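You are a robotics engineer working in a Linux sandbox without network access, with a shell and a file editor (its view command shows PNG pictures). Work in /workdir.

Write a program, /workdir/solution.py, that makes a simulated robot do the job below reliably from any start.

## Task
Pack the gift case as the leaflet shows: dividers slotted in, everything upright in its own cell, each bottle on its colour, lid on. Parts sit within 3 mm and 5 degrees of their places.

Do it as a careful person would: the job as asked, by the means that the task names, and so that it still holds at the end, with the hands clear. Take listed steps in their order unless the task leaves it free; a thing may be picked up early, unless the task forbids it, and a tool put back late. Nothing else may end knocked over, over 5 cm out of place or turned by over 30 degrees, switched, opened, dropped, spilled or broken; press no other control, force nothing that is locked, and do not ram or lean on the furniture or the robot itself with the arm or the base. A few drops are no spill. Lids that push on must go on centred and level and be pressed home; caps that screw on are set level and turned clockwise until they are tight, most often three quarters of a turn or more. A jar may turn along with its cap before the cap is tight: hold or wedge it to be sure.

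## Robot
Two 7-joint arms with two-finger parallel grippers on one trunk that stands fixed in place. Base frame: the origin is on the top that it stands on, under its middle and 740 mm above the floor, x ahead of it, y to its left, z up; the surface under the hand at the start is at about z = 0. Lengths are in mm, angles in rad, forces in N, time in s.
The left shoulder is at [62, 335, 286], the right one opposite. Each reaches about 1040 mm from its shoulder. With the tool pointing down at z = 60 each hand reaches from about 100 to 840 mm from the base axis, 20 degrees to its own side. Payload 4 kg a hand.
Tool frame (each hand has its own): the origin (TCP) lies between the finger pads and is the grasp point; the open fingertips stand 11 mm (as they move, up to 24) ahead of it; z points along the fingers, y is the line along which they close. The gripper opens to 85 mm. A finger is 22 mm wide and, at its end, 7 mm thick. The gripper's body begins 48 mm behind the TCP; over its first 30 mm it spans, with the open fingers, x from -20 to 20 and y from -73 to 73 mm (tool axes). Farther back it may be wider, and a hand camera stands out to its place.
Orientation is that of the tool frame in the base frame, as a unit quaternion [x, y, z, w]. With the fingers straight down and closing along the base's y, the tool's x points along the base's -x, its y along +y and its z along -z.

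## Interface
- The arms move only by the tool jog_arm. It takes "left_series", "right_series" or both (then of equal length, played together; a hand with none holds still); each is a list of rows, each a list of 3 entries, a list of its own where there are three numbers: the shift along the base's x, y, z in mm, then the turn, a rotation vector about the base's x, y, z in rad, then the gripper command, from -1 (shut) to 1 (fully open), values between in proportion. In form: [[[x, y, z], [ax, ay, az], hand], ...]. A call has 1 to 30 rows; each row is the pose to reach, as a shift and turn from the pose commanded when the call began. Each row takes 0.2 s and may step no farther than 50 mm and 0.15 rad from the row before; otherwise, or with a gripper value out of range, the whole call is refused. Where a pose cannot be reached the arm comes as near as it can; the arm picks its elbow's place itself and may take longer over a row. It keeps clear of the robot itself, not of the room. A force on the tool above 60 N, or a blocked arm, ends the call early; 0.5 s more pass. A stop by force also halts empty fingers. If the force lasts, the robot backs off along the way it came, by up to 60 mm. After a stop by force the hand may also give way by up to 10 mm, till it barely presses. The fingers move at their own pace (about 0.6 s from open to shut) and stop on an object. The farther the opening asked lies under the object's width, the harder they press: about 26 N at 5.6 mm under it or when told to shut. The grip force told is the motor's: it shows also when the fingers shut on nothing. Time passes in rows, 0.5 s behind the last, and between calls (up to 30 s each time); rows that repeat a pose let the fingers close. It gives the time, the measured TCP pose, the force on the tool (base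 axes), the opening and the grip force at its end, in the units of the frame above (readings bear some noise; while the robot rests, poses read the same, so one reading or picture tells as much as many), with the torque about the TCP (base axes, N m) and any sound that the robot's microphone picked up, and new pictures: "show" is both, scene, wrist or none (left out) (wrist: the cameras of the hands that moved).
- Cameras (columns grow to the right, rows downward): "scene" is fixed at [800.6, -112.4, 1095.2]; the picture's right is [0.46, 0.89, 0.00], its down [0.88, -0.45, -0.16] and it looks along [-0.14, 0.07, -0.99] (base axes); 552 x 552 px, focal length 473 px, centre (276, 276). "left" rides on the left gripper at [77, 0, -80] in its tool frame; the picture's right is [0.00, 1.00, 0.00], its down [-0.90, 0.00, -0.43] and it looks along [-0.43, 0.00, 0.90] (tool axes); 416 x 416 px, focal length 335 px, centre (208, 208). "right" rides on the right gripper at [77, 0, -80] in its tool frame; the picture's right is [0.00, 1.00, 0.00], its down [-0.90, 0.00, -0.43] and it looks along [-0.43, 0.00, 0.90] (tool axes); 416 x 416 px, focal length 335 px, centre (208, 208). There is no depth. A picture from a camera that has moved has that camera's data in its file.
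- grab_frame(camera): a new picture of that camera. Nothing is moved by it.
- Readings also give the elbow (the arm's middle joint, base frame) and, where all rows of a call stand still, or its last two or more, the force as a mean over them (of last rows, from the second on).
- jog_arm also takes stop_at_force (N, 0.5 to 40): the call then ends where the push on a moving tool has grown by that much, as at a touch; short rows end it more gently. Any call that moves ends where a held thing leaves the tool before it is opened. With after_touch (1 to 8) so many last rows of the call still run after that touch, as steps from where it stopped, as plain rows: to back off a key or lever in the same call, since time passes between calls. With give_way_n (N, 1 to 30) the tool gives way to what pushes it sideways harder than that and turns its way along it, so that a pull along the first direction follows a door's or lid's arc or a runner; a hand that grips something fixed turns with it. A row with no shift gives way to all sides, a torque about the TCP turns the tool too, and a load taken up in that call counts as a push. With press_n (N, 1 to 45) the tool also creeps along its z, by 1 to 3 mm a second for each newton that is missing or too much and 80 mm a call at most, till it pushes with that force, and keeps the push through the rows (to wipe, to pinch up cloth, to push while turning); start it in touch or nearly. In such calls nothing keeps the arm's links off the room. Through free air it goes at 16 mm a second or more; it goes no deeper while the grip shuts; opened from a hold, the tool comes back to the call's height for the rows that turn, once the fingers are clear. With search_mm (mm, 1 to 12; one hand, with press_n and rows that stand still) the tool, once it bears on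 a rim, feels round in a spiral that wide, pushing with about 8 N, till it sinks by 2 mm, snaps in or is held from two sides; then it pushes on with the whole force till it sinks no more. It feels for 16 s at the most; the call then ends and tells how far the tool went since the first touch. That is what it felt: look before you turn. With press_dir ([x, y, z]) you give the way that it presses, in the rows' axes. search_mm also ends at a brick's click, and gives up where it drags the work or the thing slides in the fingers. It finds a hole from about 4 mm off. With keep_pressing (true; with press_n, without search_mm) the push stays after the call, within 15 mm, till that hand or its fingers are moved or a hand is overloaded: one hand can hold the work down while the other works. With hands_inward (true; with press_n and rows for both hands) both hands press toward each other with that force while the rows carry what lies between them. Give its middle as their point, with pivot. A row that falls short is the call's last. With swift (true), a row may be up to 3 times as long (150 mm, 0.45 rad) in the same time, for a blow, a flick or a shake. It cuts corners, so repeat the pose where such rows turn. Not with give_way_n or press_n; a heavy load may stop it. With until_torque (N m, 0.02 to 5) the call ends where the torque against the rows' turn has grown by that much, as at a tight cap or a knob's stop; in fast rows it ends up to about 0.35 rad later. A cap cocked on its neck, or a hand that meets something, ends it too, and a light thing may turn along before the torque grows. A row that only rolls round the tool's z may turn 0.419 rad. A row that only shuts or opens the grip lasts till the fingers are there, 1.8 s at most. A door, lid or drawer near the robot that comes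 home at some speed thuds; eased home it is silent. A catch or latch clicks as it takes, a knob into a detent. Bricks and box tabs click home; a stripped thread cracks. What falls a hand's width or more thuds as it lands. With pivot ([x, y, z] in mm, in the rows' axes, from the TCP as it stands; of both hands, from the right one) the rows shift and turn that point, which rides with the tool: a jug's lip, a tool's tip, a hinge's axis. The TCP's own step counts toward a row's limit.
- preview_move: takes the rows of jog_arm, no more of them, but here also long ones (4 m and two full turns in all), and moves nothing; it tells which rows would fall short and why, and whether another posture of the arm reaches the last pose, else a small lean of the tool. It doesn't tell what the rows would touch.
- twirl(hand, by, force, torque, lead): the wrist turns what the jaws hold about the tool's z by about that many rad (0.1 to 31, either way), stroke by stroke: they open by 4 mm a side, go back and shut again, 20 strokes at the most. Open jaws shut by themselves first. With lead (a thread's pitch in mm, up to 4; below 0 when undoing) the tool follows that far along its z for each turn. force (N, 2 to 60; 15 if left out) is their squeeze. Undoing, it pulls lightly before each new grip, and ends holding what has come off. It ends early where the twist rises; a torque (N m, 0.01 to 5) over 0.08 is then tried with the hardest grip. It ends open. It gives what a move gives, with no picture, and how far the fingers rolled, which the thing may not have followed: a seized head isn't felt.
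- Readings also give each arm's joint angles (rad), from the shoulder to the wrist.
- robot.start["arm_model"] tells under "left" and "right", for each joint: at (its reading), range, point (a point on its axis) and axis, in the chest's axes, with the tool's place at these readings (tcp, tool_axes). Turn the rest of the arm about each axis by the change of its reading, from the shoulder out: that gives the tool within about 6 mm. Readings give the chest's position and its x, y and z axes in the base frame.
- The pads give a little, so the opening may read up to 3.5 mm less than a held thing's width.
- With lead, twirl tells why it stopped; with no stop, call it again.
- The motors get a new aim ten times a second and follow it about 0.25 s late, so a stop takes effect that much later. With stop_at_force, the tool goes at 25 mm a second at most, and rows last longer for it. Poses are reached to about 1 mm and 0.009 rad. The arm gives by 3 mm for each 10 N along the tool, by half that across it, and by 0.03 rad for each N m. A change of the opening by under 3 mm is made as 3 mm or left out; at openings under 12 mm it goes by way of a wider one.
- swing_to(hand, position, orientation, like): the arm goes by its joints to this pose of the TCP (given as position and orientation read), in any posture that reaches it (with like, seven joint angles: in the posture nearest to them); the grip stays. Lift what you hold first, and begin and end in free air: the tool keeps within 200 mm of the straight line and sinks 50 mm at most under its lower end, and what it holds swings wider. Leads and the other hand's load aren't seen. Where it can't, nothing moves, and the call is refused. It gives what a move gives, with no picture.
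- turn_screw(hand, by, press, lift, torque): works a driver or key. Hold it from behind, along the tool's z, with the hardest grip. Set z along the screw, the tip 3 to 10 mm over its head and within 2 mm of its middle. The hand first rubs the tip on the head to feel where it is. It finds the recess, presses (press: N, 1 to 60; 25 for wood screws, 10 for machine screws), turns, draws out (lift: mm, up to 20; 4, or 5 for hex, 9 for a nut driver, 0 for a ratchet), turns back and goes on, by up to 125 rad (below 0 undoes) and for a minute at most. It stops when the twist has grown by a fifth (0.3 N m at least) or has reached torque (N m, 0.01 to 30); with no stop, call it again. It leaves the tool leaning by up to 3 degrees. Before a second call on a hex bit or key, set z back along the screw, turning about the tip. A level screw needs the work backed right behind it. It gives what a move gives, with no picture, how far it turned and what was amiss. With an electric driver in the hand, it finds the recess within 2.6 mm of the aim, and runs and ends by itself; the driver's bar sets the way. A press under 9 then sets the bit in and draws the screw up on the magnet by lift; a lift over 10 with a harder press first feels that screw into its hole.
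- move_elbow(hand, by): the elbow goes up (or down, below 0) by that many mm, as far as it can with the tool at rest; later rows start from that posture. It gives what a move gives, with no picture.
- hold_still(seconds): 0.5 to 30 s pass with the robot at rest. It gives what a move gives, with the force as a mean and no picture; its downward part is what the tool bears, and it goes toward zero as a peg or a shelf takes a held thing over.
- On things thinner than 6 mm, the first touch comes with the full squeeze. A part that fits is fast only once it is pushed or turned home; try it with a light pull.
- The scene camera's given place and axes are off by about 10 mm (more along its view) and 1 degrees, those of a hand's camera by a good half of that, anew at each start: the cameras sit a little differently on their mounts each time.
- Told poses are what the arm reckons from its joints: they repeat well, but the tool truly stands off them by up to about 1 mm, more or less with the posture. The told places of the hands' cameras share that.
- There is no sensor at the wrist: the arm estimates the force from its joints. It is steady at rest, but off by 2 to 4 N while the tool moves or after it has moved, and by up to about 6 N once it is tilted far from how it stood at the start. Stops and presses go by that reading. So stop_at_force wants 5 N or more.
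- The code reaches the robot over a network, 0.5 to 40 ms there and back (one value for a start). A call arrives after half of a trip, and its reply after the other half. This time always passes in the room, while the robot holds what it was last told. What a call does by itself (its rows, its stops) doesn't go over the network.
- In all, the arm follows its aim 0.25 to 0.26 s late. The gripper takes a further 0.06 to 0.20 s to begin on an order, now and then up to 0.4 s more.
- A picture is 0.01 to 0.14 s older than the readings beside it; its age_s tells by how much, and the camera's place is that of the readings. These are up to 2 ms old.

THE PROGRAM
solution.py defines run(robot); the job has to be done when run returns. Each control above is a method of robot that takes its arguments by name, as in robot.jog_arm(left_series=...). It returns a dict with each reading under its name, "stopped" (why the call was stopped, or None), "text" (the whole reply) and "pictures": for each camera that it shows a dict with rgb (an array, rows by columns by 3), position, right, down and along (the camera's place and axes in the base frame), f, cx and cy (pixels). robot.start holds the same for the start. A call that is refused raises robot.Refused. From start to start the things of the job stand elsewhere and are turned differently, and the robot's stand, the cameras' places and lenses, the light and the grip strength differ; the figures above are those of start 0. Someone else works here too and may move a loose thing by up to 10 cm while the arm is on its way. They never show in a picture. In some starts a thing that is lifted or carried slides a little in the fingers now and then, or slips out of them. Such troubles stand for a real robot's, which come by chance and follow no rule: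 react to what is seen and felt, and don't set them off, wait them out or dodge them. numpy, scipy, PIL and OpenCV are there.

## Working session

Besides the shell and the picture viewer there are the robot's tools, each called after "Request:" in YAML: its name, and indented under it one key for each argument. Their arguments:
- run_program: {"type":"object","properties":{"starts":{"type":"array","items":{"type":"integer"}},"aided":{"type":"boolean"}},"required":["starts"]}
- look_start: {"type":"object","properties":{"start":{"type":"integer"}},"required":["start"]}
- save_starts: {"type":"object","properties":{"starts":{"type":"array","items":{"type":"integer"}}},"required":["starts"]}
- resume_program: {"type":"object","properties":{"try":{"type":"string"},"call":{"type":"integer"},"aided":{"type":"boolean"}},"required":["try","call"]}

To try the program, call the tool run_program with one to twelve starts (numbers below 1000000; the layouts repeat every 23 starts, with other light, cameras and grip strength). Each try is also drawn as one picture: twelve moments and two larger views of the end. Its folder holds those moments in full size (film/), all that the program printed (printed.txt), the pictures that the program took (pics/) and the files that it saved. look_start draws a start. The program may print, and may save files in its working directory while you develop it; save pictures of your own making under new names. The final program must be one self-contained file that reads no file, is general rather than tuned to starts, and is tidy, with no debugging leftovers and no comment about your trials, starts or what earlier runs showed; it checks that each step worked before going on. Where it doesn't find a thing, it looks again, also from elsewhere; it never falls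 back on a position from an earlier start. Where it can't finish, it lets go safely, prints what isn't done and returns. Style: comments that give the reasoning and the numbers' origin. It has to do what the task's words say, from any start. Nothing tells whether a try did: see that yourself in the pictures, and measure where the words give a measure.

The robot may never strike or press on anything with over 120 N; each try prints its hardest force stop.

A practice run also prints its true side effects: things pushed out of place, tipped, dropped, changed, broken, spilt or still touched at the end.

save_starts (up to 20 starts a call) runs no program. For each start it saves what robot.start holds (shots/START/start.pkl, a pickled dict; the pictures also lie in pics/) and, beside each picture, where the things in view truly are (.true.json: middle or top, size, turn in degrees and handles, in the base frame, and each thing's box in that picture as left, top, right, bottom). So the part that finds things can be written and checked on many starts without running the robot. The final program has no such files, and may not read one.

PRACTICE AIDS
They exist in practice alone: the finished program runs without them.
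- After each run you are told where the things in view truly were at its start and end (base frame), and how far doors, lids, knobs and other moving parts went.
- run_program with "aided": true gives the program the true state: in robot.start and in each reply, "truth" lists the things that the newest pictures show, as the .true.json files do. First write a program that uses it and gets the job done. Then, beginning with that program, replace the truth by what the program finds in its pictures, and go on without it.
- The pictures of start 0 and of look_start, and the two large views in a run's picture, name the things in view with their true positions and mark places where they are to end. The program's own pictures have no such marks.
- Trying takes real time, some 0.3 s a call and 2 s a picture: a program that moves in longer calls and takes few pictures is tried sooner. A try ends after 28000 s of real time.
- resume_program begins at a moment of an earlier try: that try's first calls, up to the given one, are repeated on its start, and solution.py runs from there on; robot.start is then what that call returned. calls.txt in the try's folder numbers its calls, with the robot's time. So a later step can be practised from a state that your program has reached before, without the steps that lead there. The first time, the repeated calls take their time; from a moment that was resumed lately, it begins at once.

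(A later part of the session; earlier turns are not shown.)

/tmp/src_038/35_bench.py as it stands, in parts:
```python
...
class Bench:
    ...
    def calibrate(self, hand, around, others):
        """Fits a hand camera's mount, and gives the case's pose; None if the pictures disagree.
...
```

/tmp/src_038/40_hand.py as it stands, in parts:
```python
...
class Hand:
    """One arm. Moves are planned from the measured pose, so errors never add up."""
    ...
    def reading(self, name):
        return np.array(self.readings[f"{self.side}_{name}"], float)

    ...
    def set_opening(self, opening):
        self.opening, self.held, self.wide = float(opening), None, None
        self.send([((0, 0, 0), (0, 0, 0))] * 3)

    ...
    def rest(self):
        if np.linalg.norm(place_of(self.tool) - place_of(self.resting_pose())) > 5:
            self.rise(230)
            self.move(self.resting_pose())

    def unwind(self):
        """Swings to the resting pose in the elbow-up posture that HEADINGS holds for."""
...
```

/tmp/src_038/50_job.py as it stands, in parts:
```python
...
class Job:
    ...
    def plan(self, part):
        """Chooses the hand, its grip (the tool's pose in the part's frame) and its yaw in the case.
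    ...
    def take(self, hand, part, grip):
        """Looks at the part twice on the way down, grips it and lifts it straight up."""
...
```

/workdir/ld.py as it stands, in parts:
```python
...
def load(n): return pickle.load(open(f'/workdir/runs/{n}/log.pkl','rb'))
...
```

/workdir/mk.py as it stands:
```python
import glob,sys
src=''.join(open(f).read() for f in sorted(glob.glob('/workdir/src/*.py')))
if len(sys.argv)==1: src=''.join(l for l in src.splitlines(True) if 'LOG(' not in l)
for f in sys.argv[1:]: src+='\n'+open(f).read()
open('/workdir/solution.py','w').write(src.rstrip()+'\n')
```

```bash
cd /workdir; n=$(grep -n "=== pack blue" runs/038_start202/log.txt | head -1 | cut -d: -f1); tail -n +$n runs/038_start202/log.txt | grep -v "settle\|F .* w 85\|w 40.* {'show\|refit \(purple\|brown\|cream\|lid\|case\)" | grep -v "jog r" | cut -c1-170 | head -150
```

```text
=== pack blue bottle
  #745 jog l 1779.8 22 [372.5, 176.8, 187.7] F [1.8, 0.5, 1.8] w 39.6  
  #746 jog l 1783.1 14 [334.2, 249.2, 194.1] F [1.5, -0.9, 0.3] w 39.6  
  #747 jog l 1783.8 1 [334.3, 249.3, 194.2] F [1.4, -0.9, 0.3] w 39.6 {'show': 'wrist'} 
refit blue bottle 1 [334.43 249.8    8.  ] [ 0.14  0.14 -0.21  0.    0.    0.  ] 0.88 [153] 153
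  #748 jog l 1785.5 2 [334.8, 249.9, 144.0] F [0.2, 0.9, 1.7] w 39.6  
  #749 jog l 1786.4 2 [334.8, 249.9, 137.5] F [1.6, 0.0, 1.9] w 39.6 {'stop_at_force': 6} 
  #750 jog l 1787.1 1 [334.9, 249.9, 137.8] F [1.6, 0.0, 1.9] w 39.6 {'show': 'wrist'} 
refit blue bottle 1 [334.48 249.62   8.  ] [ 0.06 -0.19 -0.14  0.    0.   -0.  ] 0.91 [153 159] 312
  #751 jog l 1789.4 8 [335.3, 250.1, 108.3] F [0.4, -0.8, 2.6] w 39.6 {'stop_at_force': 6} 
  #752 jog l 1790.7 3 [335.3, 250.1, 108.3] F [0.7, -0.8, 2.7] w 27.2  
  #753 jog l 1792.1 8 [334.5, 250.4, 182.7] F [1.5, -1.1, 1.1] w 25.7  stopped in row 5 (left hand): the held thing left the tool; the commanded pose is now the 
  #754 jog l 1793.4 3 [334.5, 250.4, 183.2] F [1.4, -1.6, 1.1] w 40.8  
  #755 jog l 1794.7 4 [334.3, 250.5, 212.7] F [0.7, -0.4, 1.0] w 40.8  
  #758 jog l 1797.6 2 [334.2, 250.1, 230.5] F [1.2, -0.9, 0.5] w 40.8  
  #759 jog l 1799.9 9 [450.5, 430.9, 339.4] F [0.4, -1.4, 0.9] w 40.8  
  #760 jog l 1802.0 7 [408.1, 606.5, 321.1] F [0.3, -1.5, -0.5] w 40.8  
  #762 jog l 1804.2 5 [408.2, 466.4, 321.5] F [1.0, -0.2, 0.6] w 40.8  
  #764 jog l 1806.4 5 [408.1, 326.6, 320.3] F [0.4, -0.7, -0.2] w 40.8  
  #766 jog l 1808.7 5 [408.4, 187.0, 320.9] F [0.7, 1.4, 0.3] w 40.8  
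  #768 jog l 1810.9 5 [408.4, 46.6, 320.2] F [-1.0, 0.4, 1.3] w 40.8  
  #770 jog l 1813.2 5 [548.0, 47.2, 320.6] F [0.6, 0.4, 0.5] w 40.8  
  #772 jog l 1815.6 5 [548.5, 186.6, 321.4] F [0.0, -0.1, 1.1] w 40.8  
  #774 jog l 1817.8 5 [547.6, 326.7, 320.8] F [0.0, -0.8, -0.5] w 40.8  
  #776 jog l 1820.8 5 [548.4, 466.3, 320.7] F [0.2, -0.5, 2.4] w 40.8  
  #778 jog l 1823.9 5 [547.9, 607.3, 320.5] F [0.7, 0.3, -0.4] w 40.8  
  #780 jog l 1826.8 8 [449.7, 430.4, 340.3] F [1.3, -0.5, 2.3] w 40.8  
refit blue bottle 2 [497.53 207.57  14.  ] [-2.44 -0.14  0.01  0.   -0.   -0.  ] 0.39 [0 0] 597
tops [0.72]
costs [0.18] margin 9
refit blue bottle 1 [334.77 249.14   8.  ] [-1.23 -0.86 -0.82  0.    0.    0.  ] 0.92 [0 0] 669
=== pack blue bottle
  #802 jog l 1884.0 10 [335.1, 249.2, 194.5] F [0.9, 0.0, 1.0] w 40.8  
refit blue bottle 1 [335.01 248.92   8.  ] [ 0.24 -0.22 -0.21  0.    0.    0.  ] 0.93 [152] 152
  #804 jog l 1885.7 2 [334.6, 249.0, 144.0] F [1.1, -1.3, 2.7] w 40.8  
  #805 jog l 1886.6 2 [335.7, 248.8, 136.6] F [0.8, -0.6, 1.0] w 40.8 {'stop_at_force': 6} 
refit blue bottle 1 [334.99 248.95   8.  ] [-0.02  0.03 -0.21  0.   -0.   -0.  ] 0.89 [151 159] 310
  #807 jog l 1888.6 3 [336.2, 249.0, 136.5] F [1.1, -1.0, 2.1] w 40.8  
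  #808 jog l 1889.7 3 [335.4, 249.1, 136.5] F [0.7, -0.9, 1.2] w 40.8  
  #809 jog l 1891.6 7 [335.2, 249.4, 109.0] F [0.5, -0.7, 0.3] w 40.8 {'stop_at_force': 6} 
  #810 jog l 1892.9 3 [335.2, 249.4, 108.9] F [0.6, -0.8, 0.3] w 27.2  
  #811 jog l 1895.0 8 [334.8, 249.2, 226.0] F [3.9, -0.6, 0.1] w 25.7  
  #812 jog l 1896.3 3 [334.9, 249.3, 226.0] F [3.8, -0.7, -0.1] w 40.8  
  #813 jog l 1897.6 4 [335.3, 249.5, 256.4] F [1.7, -1.1, 0.0] w 40.8  
  #816 jog l 1901.9 9 [450.2, 430.9, 339.4] F [1.1, -2.4, 1.6] w 40.8  
  #817 jog l 1904.2 5 [433.4, 555.1, 322.0] F [-1.0, 0.5, 0.0] w 40.8  
  #819 jog l 1907.2 5 [433.2, 416.5, 320.6] F [0.6, -0.8, 0.9] w 40.8  
  #821 jog l 1909.4 5 [433.0, 276.6, 320.9] F [0.6, -0.8, 0.9] w 40.8  
  #823 jog l 1911.6 5 [432.9, 136.6, 321.3] F [0.0, -0.2, 0.9] w 40.8  
  #825 jog l 1913.8 5 [432.9, -3.4, 321.0] F [0.1, 0.8, 0.5] w 40.8  
  #827 jog l 1916.0 5 [574.1, -3.5, 320.4] F [0.7, -0.7, -2.4] w 40.8  
  #829 jog l 1918.2 5 [572.9, 137.2, 321.1] F [1.0, -1.5, 1.4] w 40.8  
  #831 jog l 1920.5 5 [572.7, 277.0, 321.0] F [1.0, -0.9, -1.2] w 40.8  
  #833 jog l 1922.7 5 [573.8, 417.0, 320.7] F [-0.3, 0.2, -0.3] w 40.8  
  #835 jog l 1925.1 5 [572.5, 557.0, 320.6] F [2.5, -0.4, 0.5] w 40.8  
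  #837 jog l 1927.7 7 [450.0, 430.3, 339.8] F [0.7, -1.1, -0.2] w 40.8  
refit blue bottle 2 [496.93 212.2   14.  ] [ 2.2   0.   -0.64 -0.    0.   -0.  ] 0.33 [0 0] 712
tops [0.73]
costs [0.15] margin 9
refit blue bottle 1 [335.03 249.07   8.  ] [-0.97 -0.93 -0.72  0.    0.    0.  ] 0.94 [0 0] 544
=== pack blue bottle
  #859 jog l 1984.8 10 [335.2, 249.1, 194.8] F [0.5, 1.5, 1.9] w 40.8  
refit blue bottle 1 [334.95 248.92   8.  ] [-0.07 -0.15 -0.21  0.    0.   -0.  ] 0.87 [153] 153
  #861 jog l 1986.5 2 [335.0, 248.7, 144.2] F [1.9, 0.1, -0.1] w 40.8  
  #862 jog l 1987.4 2 [335.6, 248.9, 136.9] F [1.3, -0.1, 1.2] w 40.8 {'stop_at_force': 6} 
refit blue bottle 1 [335.09 248.81   8.  ] [ 0.13 -0.11  0.02  0.    0.   -0.  ] 0.91 [154 161] 315
  #864 jog l 1989.4 3 [336.0, 249.1, 136.9] F [-0.1, -0.5, 1.5] w 40.8  
  #865 jog l 1991.5 8 [334.9, 249.3, 107.7] F [1.4, -0.4, 3.2] w 40.8 {'stop_at_force': 6} 
  #866 jog l 1992.8 3 [334.9, 249.2, 109.0] F [1.6, -0.9, 3.7] w 26.9  
  #867 jog l 1994.3 3 [335.0, 249.4, 108.1] F [1.2, -0.2, 4.0] w 39.6  
  #868 jog l 1995.6 4 [335.2, 249.3, 139.1] F [1.2, 0.4, 1.1] w 39.6  
  #869 jog l 1996.8 3 [334.6, 249.3, 174.3] F [-0.4, -0.7, 0.3] w 39.6  
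  #872 jog l 2000.3 4 [335.2, 249.2, 230.2] F [1.6, -1.6, 1.4] w 39.6  
  #873 jog l 2002.6 9 [449.7, 431.0, 339.9] F [1.7, -0.2, 1.1] w 39.6  
  #874 jog l 2004.4 6 [421.1, 581.5, 320.7] F [-0.4, -0.9, 0.0] w 39.6  
  #875 jog l 2005.1 1 [421.2, 581.1, 320.9] F [-0.4, -0.9, -0.1] w 39.6 {'show': 'wrist'} 
  #876 jog l 2006.8 5 [420.6, 441.7, 320.9] F [1.3, -0.3, 0.8] w 39.6  
  #877 jog l 2007.5 1 [420.5, 441.7, 320.8] F [1.3, -0.3, 0.9] w 39.6 {'show': 'wrist'} 
  #878 jog l 2009.0 5 [419.7, 301.8, 321.2] F [0.4, -0.2, -0.2] w 39.6  
  #879 jog l 2009.7 1 [419.8, 302.3, 321.3] F [0.4, -0.1, -0.1] w 39.6 {'show': 'wrist'} 
  #880 jog l 2011.4 5 [420.5, 161.3, 320.7] F [1.1, 0.8, 1.2] w 39.6  
  #881 jog l 2012.1 1 [420.5, 161.5, 320.7] F [1.0, 0.9, 1.2] w 39.6 {'show': 'wrist'} 
  #882 jog l 2013.6 5 [421.1, 21.7, 320.6] F [0.6, -0.3, 0.6] w 39.6  
  #883 jog l 2014.3 1 [421.0, 21.7, 320.6] F [0.5, -0.4, 0.7] w 39.6 {'show': 'wrist'} 
  #884 jog l 2016.0 5 [560.8, 22.1, 320.9] F [0.1, -0.5, 0.7] w 39.6  
  #885 jog l 2016.7 1 [560.9, 22.1, 321.3] F [0.1, -0.5, 0.5] w 39.6 {'show': 'wrist'} 
  #886 jog l 2018.3 5 [560.5, 162.0, 321.0] F [-0.1, 0.3, 0.4] w 40.0  
  #887 jog l 2019.0 1 [560.6, 161.7, 320.8] F [-0.1, 0.3, 0.4] w 39.6 {'show': 'wrist'} 
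  #888 jog l 2020.5 5 [560.5, 301.8, 321.2] F [0.3, -2.5, 1.4] w 39.6  
  #889 jog l 2021.2 1 [560.6, 301.8, 321.3] F [0.3, -2.6, 1.4] w 39.6 {'show': 'wrist'} 
  #890 jog l 2022.9 5 [560.5, 442.4, 320.3] F [0.1, -2.3, 0.5] w 39.6  
  #891 jog l 2023.6 1 [560.5, 441.9, 320.5] F [0.1, -2.5, 0.4] w 39.6 {'show': 'wrist'} 
  #892 jog l 2025.1 5 [560.1, 582.1, 321.0] F [1.7, -1.9, -0.9] w 39.6  
  #893 jog l 2025.8 1 [560.1, 581.7, 321.2] F [1.6, -2.1, -0.7] w 39.6 {'show': 'wrist'} 
  #894 jog l 2027.8 7 [450.5, 429.8, 340.2] F [1.9, -0.9, 1.9] w 39.6  
refit blue bottle 2 [497.11 210.79  14.  ] [ 0.78 -0.39  0.01 -0.   -0.   -0.  ] 0.36 [0 0] 684
tops [0.73]
costs [0.16] margin 9
refit blue bottle 1 [335.07 248.98   8.  ] [-0.93 -1.02 -0.62  0.    0.    0.  ] 0.93 [0 0] 582
=== pack blue bottle
  #916 jog l 2085.4 10 [334.7, 249.5, 194.5] F [1.6, -0.6, 1.5] w 39.6  
  #917 jog l 2086.1 1 [334.7, 249.0, 195.0] F [0.8, -1.2, 0.9] w 39.6 {'show': 'wrist'} 
refit blue bottle 1 [335.13 248.83   8.  ] [ 0.05 -0.15 -0.27  0.    0.   -0.  ] 0.85 [172] 172
  #918 jog l 2087.1 2 [335.6, 249.2, 143.3] F [2.5, -1.8, 1.9] w 39.6  
  #919 jog l 2088.0 2 [335.1, 249.3, 136.7] F [2.0, -0.4, 3.1] w 39.6 {'stop_at_force': 6} 
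  #920 jog l 2088.7 1 [335.5, 249.2, 137.0] F [2.0, -0.3, 3.0] w 39.6 {'show': 'wrist'} 
refit blue bottle 1 [335.1 248.8   8. ] [-0.02 -0.03 -0.07  0.    0.   -0.  ] 0.92 [172 171] 343
  #921 jog l 2090.9 8 [335.2, 249.3, 108.2] F [0.7, -0.9, 2.1] w 39.6 {'stop_at_force': 6} 
  #922 jog l 2096.8 3 [335.3, 249.3, 108.2] F [0.8, -1.0, 2.2] w 26.9  
  #923 jog l 2098.1 3 [335.3, 249.3, 108.2] F [0.7, -0.8, 2.1] w 39.6  
  #924 jog l 2099.4 4 [335.1, 249.1, 138.9] F [0.6, -0.4, -0.1] w 39.6  
  #925 jog l 2100.5 3 [334.9, 249.0, 174.5] F [1.3, 0.0, 1.1] w 39.6  
  #928 jog l 2104.0 4 [335.5, 249.1, 230.1] F [1.2, -1.3, 0.8] w 39.6  
  #929 jog l 2106.3 9 [450.2, 430.6, 339.7] F [0.9, -0.4, 0.6] w 39.6  
  #930 jog l 2108.3 7 [407.5, 606.3, 320.7] F [1.9, -0.3, 0.5] w 39.6  
  #931 jog l 2109.1 1 [407.7, 606.5, 321.1] F [2.5, 0.1, 0.8] w 39.6 {'show': 'wrist'} 
  #932 jog l 2110.6 5 [408.3, 466.6, 320.9] F [-0.2, 1.0, 0.1] w 39.6  
  #933 jog l 2111.3 1 [408.3, 466.6, 320.7] F [-0.3, 1.2, 0.1] w 39.6 {'show': 'wrist'} 
  #934 jog l 2112.8 5 [407.6, 326.8, 320.9] F [0.0, 1.6, -0.3] w 39.6  
  #935 jog l 2113.5 1 [407.8, 327.3, 320.9] F [-0.1, 1.6, -0.4] w 39.6 {'show': 'wrist'} 
  #936 jog l 2115.0 5 [408.0, 186.0, 321.5] F [0.0, -0.5, -0.4] w 39.6  
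  #937 jog l 2115.7 1 [408.2, 186.3, 321.5] F [0.3, -0.8, -0.4] w 39.6 {'show': 'wrist'} 
  #938 jog l 2117.2 5 [408.1, 46.4, 320.7] F [0.0, 0.4, 1.0] w 39.6  
  #939 jog l 2117.9 1 [407.9, 46.8, 320.8] F [-0.2, 0.3, 0.8] w 39.6 {'show': 'wrist'} 
  #940 jog l 2119.5 5 [548.4, 46.2, 320.5] F [-1.1, -0.4, 1.4] w 39.6  
  #941 jog l 2120.2 1 [548.3, 46.9, 320.6] F [-1.5, -0.5, 1.9] w 39.6 {'show': 'wrist'} 
  #942 jog l 2121.8 5 [548.4, 187.2, 321.3] F [0.7, 0.0, 1.6] w 39.6  
  #943 jog l 2122.5 1 [548.4, 187.2, 321.3] F [0.8, 0.0, 1.6] w 39.6 {'show': 'wrist'} 
  #944 jog l 2124.2 5 [547.8, 326.4, 320.7] F [0.0, -0.2, 0.2] w 39.6  
  #945 jog l 2124.9 1 [547.9, 326.6, 320.7] F [-0.1, -0.2, 0.3] w 39.6 {'show': 'wrist'} 
  #946 jog l 2126.4 5 [548.4, 467.4, 321.2] F [1.5, 0.1, -2.0] w 39.6  
  #947 jog l 2127.1 1 [547.9, 466.6, 320.6] F [1.6, -0.1, -1.7] w 39.6 {'show': 'wrist'} 
  #948 jog l 2128.7 5 [548.0, 606.6, 320.9] F [1.4, -0.3, -0.1] w 39.6  
  #949 jog l 2129.3 1 [548.2, 606.7, 321.5] F [1.0, -0.1, -0.2] w 39.6 {'show': 'wrist'} 
  #950 jog l 2131.5 8 [450.2, 430.6, 339.4] F [1.5, -0.6, 1.1] w 39.6  
refit blue bottle 2 [497.27 209.97  14.  ] [ 0.01 -0.33  0.08 -0.   -0.    0.  ] 0.38 [0 0] 650
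tops [0.72]
costs [0.17] margin 9
refit blue bottle 1 [334.97 249.04   8.  ] [-1.03 -0.96 -0.72  0.    0.    0.  ] 0.94 [0 0] 673
=== pack blue bottle
  #972 jog l 2187.9 10 [334.2, 248.9, 194.6] F [1.7, -0.5, 2.2] w 39.6  
  #973 jog l 2188.7 1 [334.7, 249.0, 194.9] F [1.8, -0.6, 2.2] w 39.6 {'show': 'wrist'} 
refit blue bottle 1 [334.78 248.81   8.  ] [-0.19 -0.22 -0.53  0.    0.    0.  ] 0.86 [153] 153
  #974 jog l 2189.7 2 [335.5, 249.6, 143.5] F [2.1, 0.1, 1.7] w 39.6  
  #975 jog l 2190.6 2 [335.4, 248.5, 136.6] F [1.2, -0.4, 2.4] w 39.6 {'stop_at_force': 6} 
  #976 jog l 2191.3 1 [335.4, 248.6, 136.8] F [1.3, -0.4, 2.4] w 39.6 {'show': 'wrist'} 
refit blue bottle 1 [334.97 248.91   8.  ] [ 0.2   0.1  -0.23  0.    0.   -0.  ] 0.93 [153 159] 312
  #977 jog l 2192.5 3 [334.7, 249.2, 137.1] F [1.4, -2.0, 1.3] w 39.6  
  #978 jog l 2194.6 8 [335.4, 249.1, 108.2] F [0.9, -0.6, 2.0] w 39.6 {'stop_at_force': 6} 
  #979 jog l 2200.5 3 [335.3, 249.1, 108.1] F [0.8, -0.4, 1.9] w 26.9  
```

```bash
cd /workdir; python - <<'E'
import pickle,numpy as np
for s in (202,200,201,203,204,205,206,207,208,209,210,211):
    R=pickle.load(open(f'runs/038_start{s}/rec.pkl','rb')); out=[]; prev={}
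    for i,(n,kw,o) in enumerate(R):
        for side in('left','right'):
            if side+'_series' in kw and o:
                g=(kw[side+'_series'][-1][2]+1)*42.5
                if abs(g-25.5)<.1 and abs(prev.get(side,0)-25.5)>.1:
                    nx=R[i+1][2]
                    out.append(f"{side[0]}{o[side+'_width']}/{o[side+'_grip_force']}>{nx[side+'_grip_force']}")
                prev[side]=g
    print(s,*out)
R=pickle.load(open(f'runs/038_start202/rec.pkl','rb'))
for i in (752,753,810,811,866,922,979): print(i,{k:v for k,v in R[i][2].items() if k.startswith('left_') and 'joint' not in k or k not in R[0][2]})
E
```

```text
202 l28.7/5.4>5.2 l27.2/2.7>2.7 l27.2/3.3>3.0 l26.9/0.9>0.1 l26.9/2.2>1.5 l26.9/2.0>2.3 l27.2/2.4>2.4 l26.9/3.5>3.0 l27.2/2.0>0.1 l27.2/2.7>0.1 l26.9/1.8>0.1 l26.9/1.6>0.0 l26.9/1.3>0.1 l26.9/1.6>0.0 l26.9/1.5>0.1
200 l28.8/19.2>19.6 l27.6/7.5>7.8 l27.1/18.2>18.0 l27.6/18.7>18.1 r27.6/18.2>17.8 l26.9/2.2>2.7 l27.6/18.1>18.2 l27.6/18.1>18.4 l27.6/17.8>17.8 l27.1/18.9>18.3
201 l28.4/18.9>18.7 l27.2/7.8>7.8 l27.6/17.6>18.2 l27.2/18.3>18.1 r26.8/18.1>18.0 r26.8/4.0>4.0 l27.2/19.1>18.9 l27.2/18.2>18.9 r27.2/18.5>18.3 l27.2/18.2>18.6
203 l28.8/18.6>19.2 l27.7/5.6>4.2 l27.7/19.7>19.1 l27.7/19.1>18.8 r26.6/19.1>18.9 l27.7/18.8>19.0 l27.4/18.7>18.4 l27.4/18.9>18.6 r27.7/18.3>19.6 l27.4/18.5>18.5
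204 l28.0/16.7>16.6 l27.6/7.2>6.4 l27.6/20.1>19.9 l27.2/20.3>20.5 l26.8/20.4>0.1 l26.8/20.4>20.3 l27.2/19.5>19.8 l27.2/19.6>19.2 l26.8/20.1>20.3 r26.8/20.5>19.9 l27.6/19.8>20.1
205 l28.4/16.9>17.7 l27.6/4.6>5.1 l27.2/20.9>21.0 l26.7/17.4>16.8 r26.7/20.7>20.5 l26.7/16.9>17.3 l27.6/17.3>16.6 l27.2/17.2>16.7 l27.6/21.2>21.1 l27.6/21.0>20.9
206 l28.8/16.2>16.2 l27.6/5.1>5.1 l27.6/18.3>18.0 l27.1/17.4>17.5 r26.9/17.4>17.8 l27.1/17.8>18.0 l27.6/15.8>15.9 l27.6/17.2>17.5 r27.6/17.2>17.8 l27.6/17.8>17.8
207 l28.2/19.6>19.6 l27.5/5.9>5.6 l27.5/19.0>18.8 l27.2/19.3>19.3 r27.5/18.8>19.4 l27.2/19.1>19.5 l26.9/19.8>19.7 l27.5/19.4>19.3 l27.5/19.1>19.3 l27.2/18.7>18.9
208 l28.3/20.7>20.2 l27.6/5.0>5.5 l26.9/20.2>19.7 l27.6/19.7>20.2 l27.6/19.6>20.2 l27.1/20.6>20.5 l27.1/17.4>17.3 l27.6/20.5>20.0 r26.9/19.2>19.2 l26.9/19.9>20.1
209 l28.8/16.5>16.6 l27.4/6.4>6.2 l27.4/20.0>20.9 l27.4/21.0>20.8 l27.7/20.4>20.7 l26.6/16.3>16.6 l27.4/16.3>16.5 l27.7/19.8>20.6 r27.7/21.0>20.9 l27.7/16.8>16.3
210 l28.7/16.4>16.6 l27.5/6.8>6.8 l27.5/20.8>20.8 l27.2/16.2>16.3 r27.5/16.9>16.2 l27.2/21.3>20.9 l26.9/20.5>21.2 l27.2/16.2>17.0 l27.2/20.4>20.5 l27.5/16.4>16.6
211 l28.8/20.0>19.6 l27.6/7.2>7.6 l27.2/16.5>0.0 l27.6/16.7>16.8 l27.2/21.0>21.0 l26.7/20.8>20.0 l27.2/16.5>16.6 l27.6/16.6>16.6 l27.2/20.3>21.3 l27.2/16.7>16.3 l26.7/3.8>3.7
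752 {'left_position': [335.3, 250.1, 108.3], 'left_orientation': [-0.383, 0.924, 0.001, -0.002], 'left_force': [0.7, -0.8, 2.7], 'left_mean force': [0.62, -0.79, 2.65], 'left_torque': [-0.06, 0.06, 0.14], 'left_width': 27.2, 'left_grip_force': 2.0, 'left_elbow': [230.0, 420.0, 659.8], 'right_mean force': [-0.63, -0.16, 2.37], "left joints allow a turn about the tool's z of": [2.618, -6.283]}
753 {'left_position': [334.5, 250.4, 182.7], 'left_orientation': [-0.383, 0.924, 0.001, 0.0], 'left_force': [1.5, -1.1, 1.1], 'left_torque': [-0.03, 0.2, -0.03], 'left_width': 25.7, 'left_grip_force': 0.1, 'left_elbow': [155.9, 422.9, 685.1], "left joints allow a turn about the tool's z of": [2.618, -5.061], 'stopped in row 5 (left hand)': 'the held thing left the tool; the commanded pose is now the measured one'}
810 {'left_position': [335.2, 249.4, 108.9], 'left_orientation': [-0.384, 0.923, 0.001, 0.002], 'left_force': [0.6, -0.8, 0.3], 'left_mean force': [0.6, -0.69, 0.35], 'left_torque': [0.03, 0.05, 0.16], 'left_width': 27.2, 'left_grip_force': 2.7, 'left_elbow': [225.9, 411.8, 664.1], 'right_mean force': [-0.63, -1.53, 1.33], "left joints allow a turn about the tool's z of": [2.618, -6.283]}
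811 {'left_position': [334.8, 249.2, 226.0], 'left_orientation': [-0.384, 0.923, 0.001, 0.003], 'left_force': [3.9, -0.6, 0.1], 'left_torque': [-0.08, 0.48, 0.06], 'left_width': 25.7, 'left_grip_force': 0.1, 'left_elbow': [113.0, 404.0, 697.1], "left joints allow a turn about the tool's z of": [2.443, -5.061]}
866 {'left_position': [334.9, 249.2, 109.0], 'left_orientation': [-0.382, 0.924, 0.001, 0.002], 'left_force': [1.6, -0.9, 3.7], 'left_mean force': [1.4, -0.69, 3.5], 'left_torque': [0.17, 0.07, 0.11], 'left_width': 26.9, 'left_grip_force': 1.8, 'left_elbow': [226.0, 413.1, 664.1], 'right_mean force': [-1.33, -1.09, 2.87], "left joints allow a turn about the tool's z of": [2.618, -6.283]}
922 {'left_position': [335.3, 249.3, 108.2], 'left_orientation': [-0.381, 0.925, -0.001, 0.001], 'left_force': [0.8, -1.0, 2.2], 'left_mean force': [0.84, -0.97, 2.25], 'left_torque': [0.03, 0.0, 0.18], 'left_width': 26.9, 'left_grip_force': 1.6, 'left_elbow': [225.0, 411.1, 664.9], 'right_mean force': [-0.61, -0.8, 1.85], "left joints allow a turn about the tool's z of": [2.618, -6.283]}
979 {'left_position': [335.3, 249.1, 108.1], 'left_orientation': [-0.384, 0.923, -0.001, -0.002], 'left_force': [0.8, -0.4, 1.9], 'left_mean force': [0.79, -0.49, 1.94], 'left_torque': [-0.13, -0.02, 0.15], 'left_width': 26.9, 'left_grip_force': 1.3, 'left_elbow': [225.9, 412.0, 663.9], 'right_mean force': [-1.25, -1.09, 1.2], "left joints allow a turn about the tool's z of": [2.618, -6.283]}
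```

```bash
cd /workdir; cat > e16.py <<'E'

def run(robot):
    j=Job(robot); b=j.bench
    for hand in j.hands: hand.unwind(); hand.set_opening(85)
    j.calibrate()
    def grasp(hand,part,width):
        out=[]
        for ask in ((25.5,25,24.5,24,23.5) if isinstance(part,Tube) else (25.5,25,24.5,24,23.5,22.5,21,18,0)):
            hand.set_opening(ask); out.append(f"{ask}:{hand.reading('width')}/{hand.reading('grip_force')}")
            hand.set_opening(40)
        hand.set_opening(25.5); hand.set_opening(22.5); out.append(f"step:{hand.reading('width')}/{hand.reading('grip_force')}")
        hand.set_opening(40)
        print(hand.side,part.name,*out)
    Hand.grasp=grasp
    for p in (b.parts[5],b.parts[6],b.parts[7],b.parts[8]):
        try:
            hand,grip,yaw=j.plan(p); j.take(hand,p,grip)
        except Trouble as t: print(t)
    for h in j.hands: h.rest()
E
python mk.py e16.py devwrap.py
```

```text
(no output)
```

Request:
run_program:
  starts: [202,200]

```text
start 202: the program ran to its end; ended at 354 s after 176 calls; force stops 0; side effects: none; picture: runs/039_start202/film.png
truly, at the start (base frame, mm): long divider middle [510.0, -170.0, 36.0], turned 90.0 degrees; short divider middle [610.0, -235.0, 36.0], turned 90.0 degrees; short divider middle [610.0, -105.0, 36.0], turned 90.0 degrees; short divider middle [560.0, -235.0, 36.0], turned 90.0 degrees; short divider middle [560.0, -105.0, 36.0], turned 90.0 degrees; cherry gift bottle middle [562.0, 379.0, 55.0], turned -136.0 degrees; ginger gift bottle middle [602.0, 232.0, 55.0], turned 157.0 degrees; lemon gift bottle middle [388.0, 520.0, 55.0], turned 106.0 degrees; mint gift bottle middle [628.0, 525.0, 55.0], turned 56.0 degrees; vanilla gift bottle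 middle [461.0, 473.0, 55.0], turned -3.0 degrees; cinnamon gift bottle middle [348.0, 107.0, 55.0], turned -135.0 degrees; elderberry gift bottle middle [565.0, 451.0, 55.0], turned 79.0 degrees; lavender gift bottle middle [335.0, 250.0, 55.0], turned -95.0 degrees; recipe tube middle [495.0, 540.0, 53.0], turned -87.0 degrees; bar measure middle [647.0, 401.0, 51.0], turned -75.0 degrees; gift case lid middle [400.0, -170.0, 56.0], turned 90.0 degrees
truly, at the end (base frame, mm): long divider middle [510.0, -170.0, 36.0], turned 90.0 degrees; short divider middle [610.0, -235.0, 36.0], turned 90.0 degrees; short divider middle [610.0, -105.0, 36.0], turned 90.0 degrees; short divider middle [560.0, -235.0, 36.0], turned 90.0 degrees; short divider middle [560.0, -105.0, 36.0], turned 90.0 degrees; cherry gift bottle middle [562.0, 379.0, 55.0], turned -136.0 degrees; ginger gift bottle middle [602.0, 232.0, 55.0], turned 157.0 degrees; lemon gift bottle middle [388.0, 520.0, 55.0], turned 106.0 degrees; mint gift bottle middle [628.0, 525.0, 55.0], turned 57.0 degrees; vanilla gift bottle middle [461.0, 473.0, 55.0], turned -3.0 degrees; cinnamon gift bottle middle [348.0, 107.0, 55.0], turned -135.0 degrees; elderberry gift bottle middle [565.0, 451.0, 55.0], turned 79.0 degrees; lavender gift bottle middle [335.0, 250.0, 55.0], turned -95.0 degrees; recipe tube middle [495.0, 540.0, 53.0], turned -87.0 degrees; bar measure middle [647.0, 402.0, 51.0], turned -76.0 degrees; gift case lid middle [400.0, -170.0, 56.0], turned 90.0 degrees
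left measure 25.5:28.7/19.1 25:28.7/19.2 24.5:28.7/18.6 24:28.7/19.4 23.5:28.7/19.4 22.5:28.7/19.8 21:28.7/19.2 18:28.7/19.1 0:28.7/20.0 step:28.7/18.6
left recipe tube 25.5:27.2/3.7 25:27.2/4.0 24.5:27.2/4.0 24:27.2/5.9 23.5:27.2/8.1 step:27.2/9.0
left green bottle 25.5:27.2/2.2 25:27.2/4.0 24.5:26.9/4.1 24:26.9/6.7 23.5:26.9/5.5 22.5:26.9/19.1 21:26.9/19.4 18:26.9/15.3 0:26.9/19.4 step:26.9/19.4
left yellow bottle 25.5:26.9/2.7 25:26.9/3.7 24.5:26.9/4.1 24:26.9/5.8 23.5:26.9/19.3 22.5:26.9/19.2 21:26.9/19.7 18:26.9/16.1 0:26.9/19.6 step:26.9/19.0

start 200: the program ran to its end; ended at 321 s after 175 calls; force stops 0; side effects: none; picture: runs/039_start200/film.png
truly, at the start (base frame, mm): long divider middle [560.0, -270.0, 36.0], turned 90.0 degrees; short divider middle [660.0, -335.0, 36.0], turned 90.0 degrees; short divider middle [660.0, -205.0, 36.0], turned 90.0 degrees; short divider middle [610.0, -335.0, 36.0], turned 90.0 degrees; short divider middle [610.0, -205.0, 36.0], turned 90.0 degrees; cherry gift bottle middle [520.0, 268.0, 55.0], turned -166.0 degrees; ginger gift bottle middle [621.0, -20.0, 55.0], turned -30.0 degrees; lemon gift bottle middle [450.0, 325.0, 55.0], turned 176.0 degrees; mint gift bottle middle [451.0, 442.0, 55.0], turned -52.0 degrees; vanilla gift bottle middle [545.0, 340.0, 55.0], turned 111.0 degrees; cinnamon gift bottle middle [693.0, 69.0, 55.0], turned 27.0 degrees; elderberry gift bottle middle [635.0, 270.0, 55.0], turned 56.0 degrees; lavender gift bottle middle [388.0, 66.0, 55.0], turned -27.0 degrees; recipe tube middle [566.0, 447.0, 53.0], turned -79.0 degrees; bar measure middle [690.0, 342.0, 51.0], turned -145.0 degrees; gift case lid middle [450.0, -270.0, 56.0], turned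 90.0 degrees
truly, at the end (base frame, mm): long divider middle [560.0, -270.0, 36.0], turned 90.0 degrees; short divider middle [660.0, -335.0, 36.0], turned 90.0 degrees; short divider middle [660.0, -205.0, 36.0], turned 90.0 degrees; short divider middle [610.0, -335.0, 36.0], turned 90.0 degrees; short divider middle [610.0, -205.0, 36.0], turned 90.0 degrees; cherry gift bottle middle [520.0, 268.0, 55.0], turned -166.0 degrees; ginger gift bottle middle [621.0, -20.0, 55.0], turned -30.0 degrees; lemon gift bottle middle [450.0, 325.0, 55.0], turned 176.0 degrees; mint gift bottle middle [451.0, 442.0, 55.0], turned -52.0 degrees; vanilla gift bottle middle [545.0, 340.0, 55.0], turned 111.0 degrees; cinnamon gift bottle middle [693.0, 69.0, 55.0], turned 27.0 degrees; elderberry gift bottle middle [635.0, 270.0, 55.0], turned 56.0 degrees; lavender gift bottle middle [388.0, 66.0, 55.0], turned -27.0 degrees; recipe tube middle [566.0, 447.0, 53.0], turned -79.0 degrees; bar measure middle [690.0, 342.0, 51.0], turned -145.0 degrees; gift case lid middle [450.0, -270.0, 56.0], turned 90.0 degrees
left measure 25.5:28.8/19.4 25:28.8/18.8 24.5:28.8/22.0 24:28.8/21.9 23.5:28.8/23.3 22.5:28.8/37.3 21:28.8/37.8 18:28.8/38.6 0:28.8/38.9 step:28.8/37.0
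left recipe tube 25.5:27.6/9.6 25:27.6/9.9 24.5:27.6/12.8 24:27.6/14.9 23.5:27.6/17.2 step:27.1/23.8
left green bottle 25.5:27.1/18.0 25:27.1/18.3 24.5:27.1/18.2 24:27.1/19.0 23.5:27.1/19.1 22.5:27.1/22.8 21:27.1/37.1 18:27.1/31.0 0:27.1/39.0 step:27.1/22.2
left yellow bottle 25.5:27.6/18.2 25:27.6/18.7 24.5:27.6/18.4 24:27.6/18.6 23.5:27.6/18.7 22.5:27.6/23.1 21:27.6/37.9 18:27.6/31.4 0:27.6/38.8 step:27.6/22.6
```

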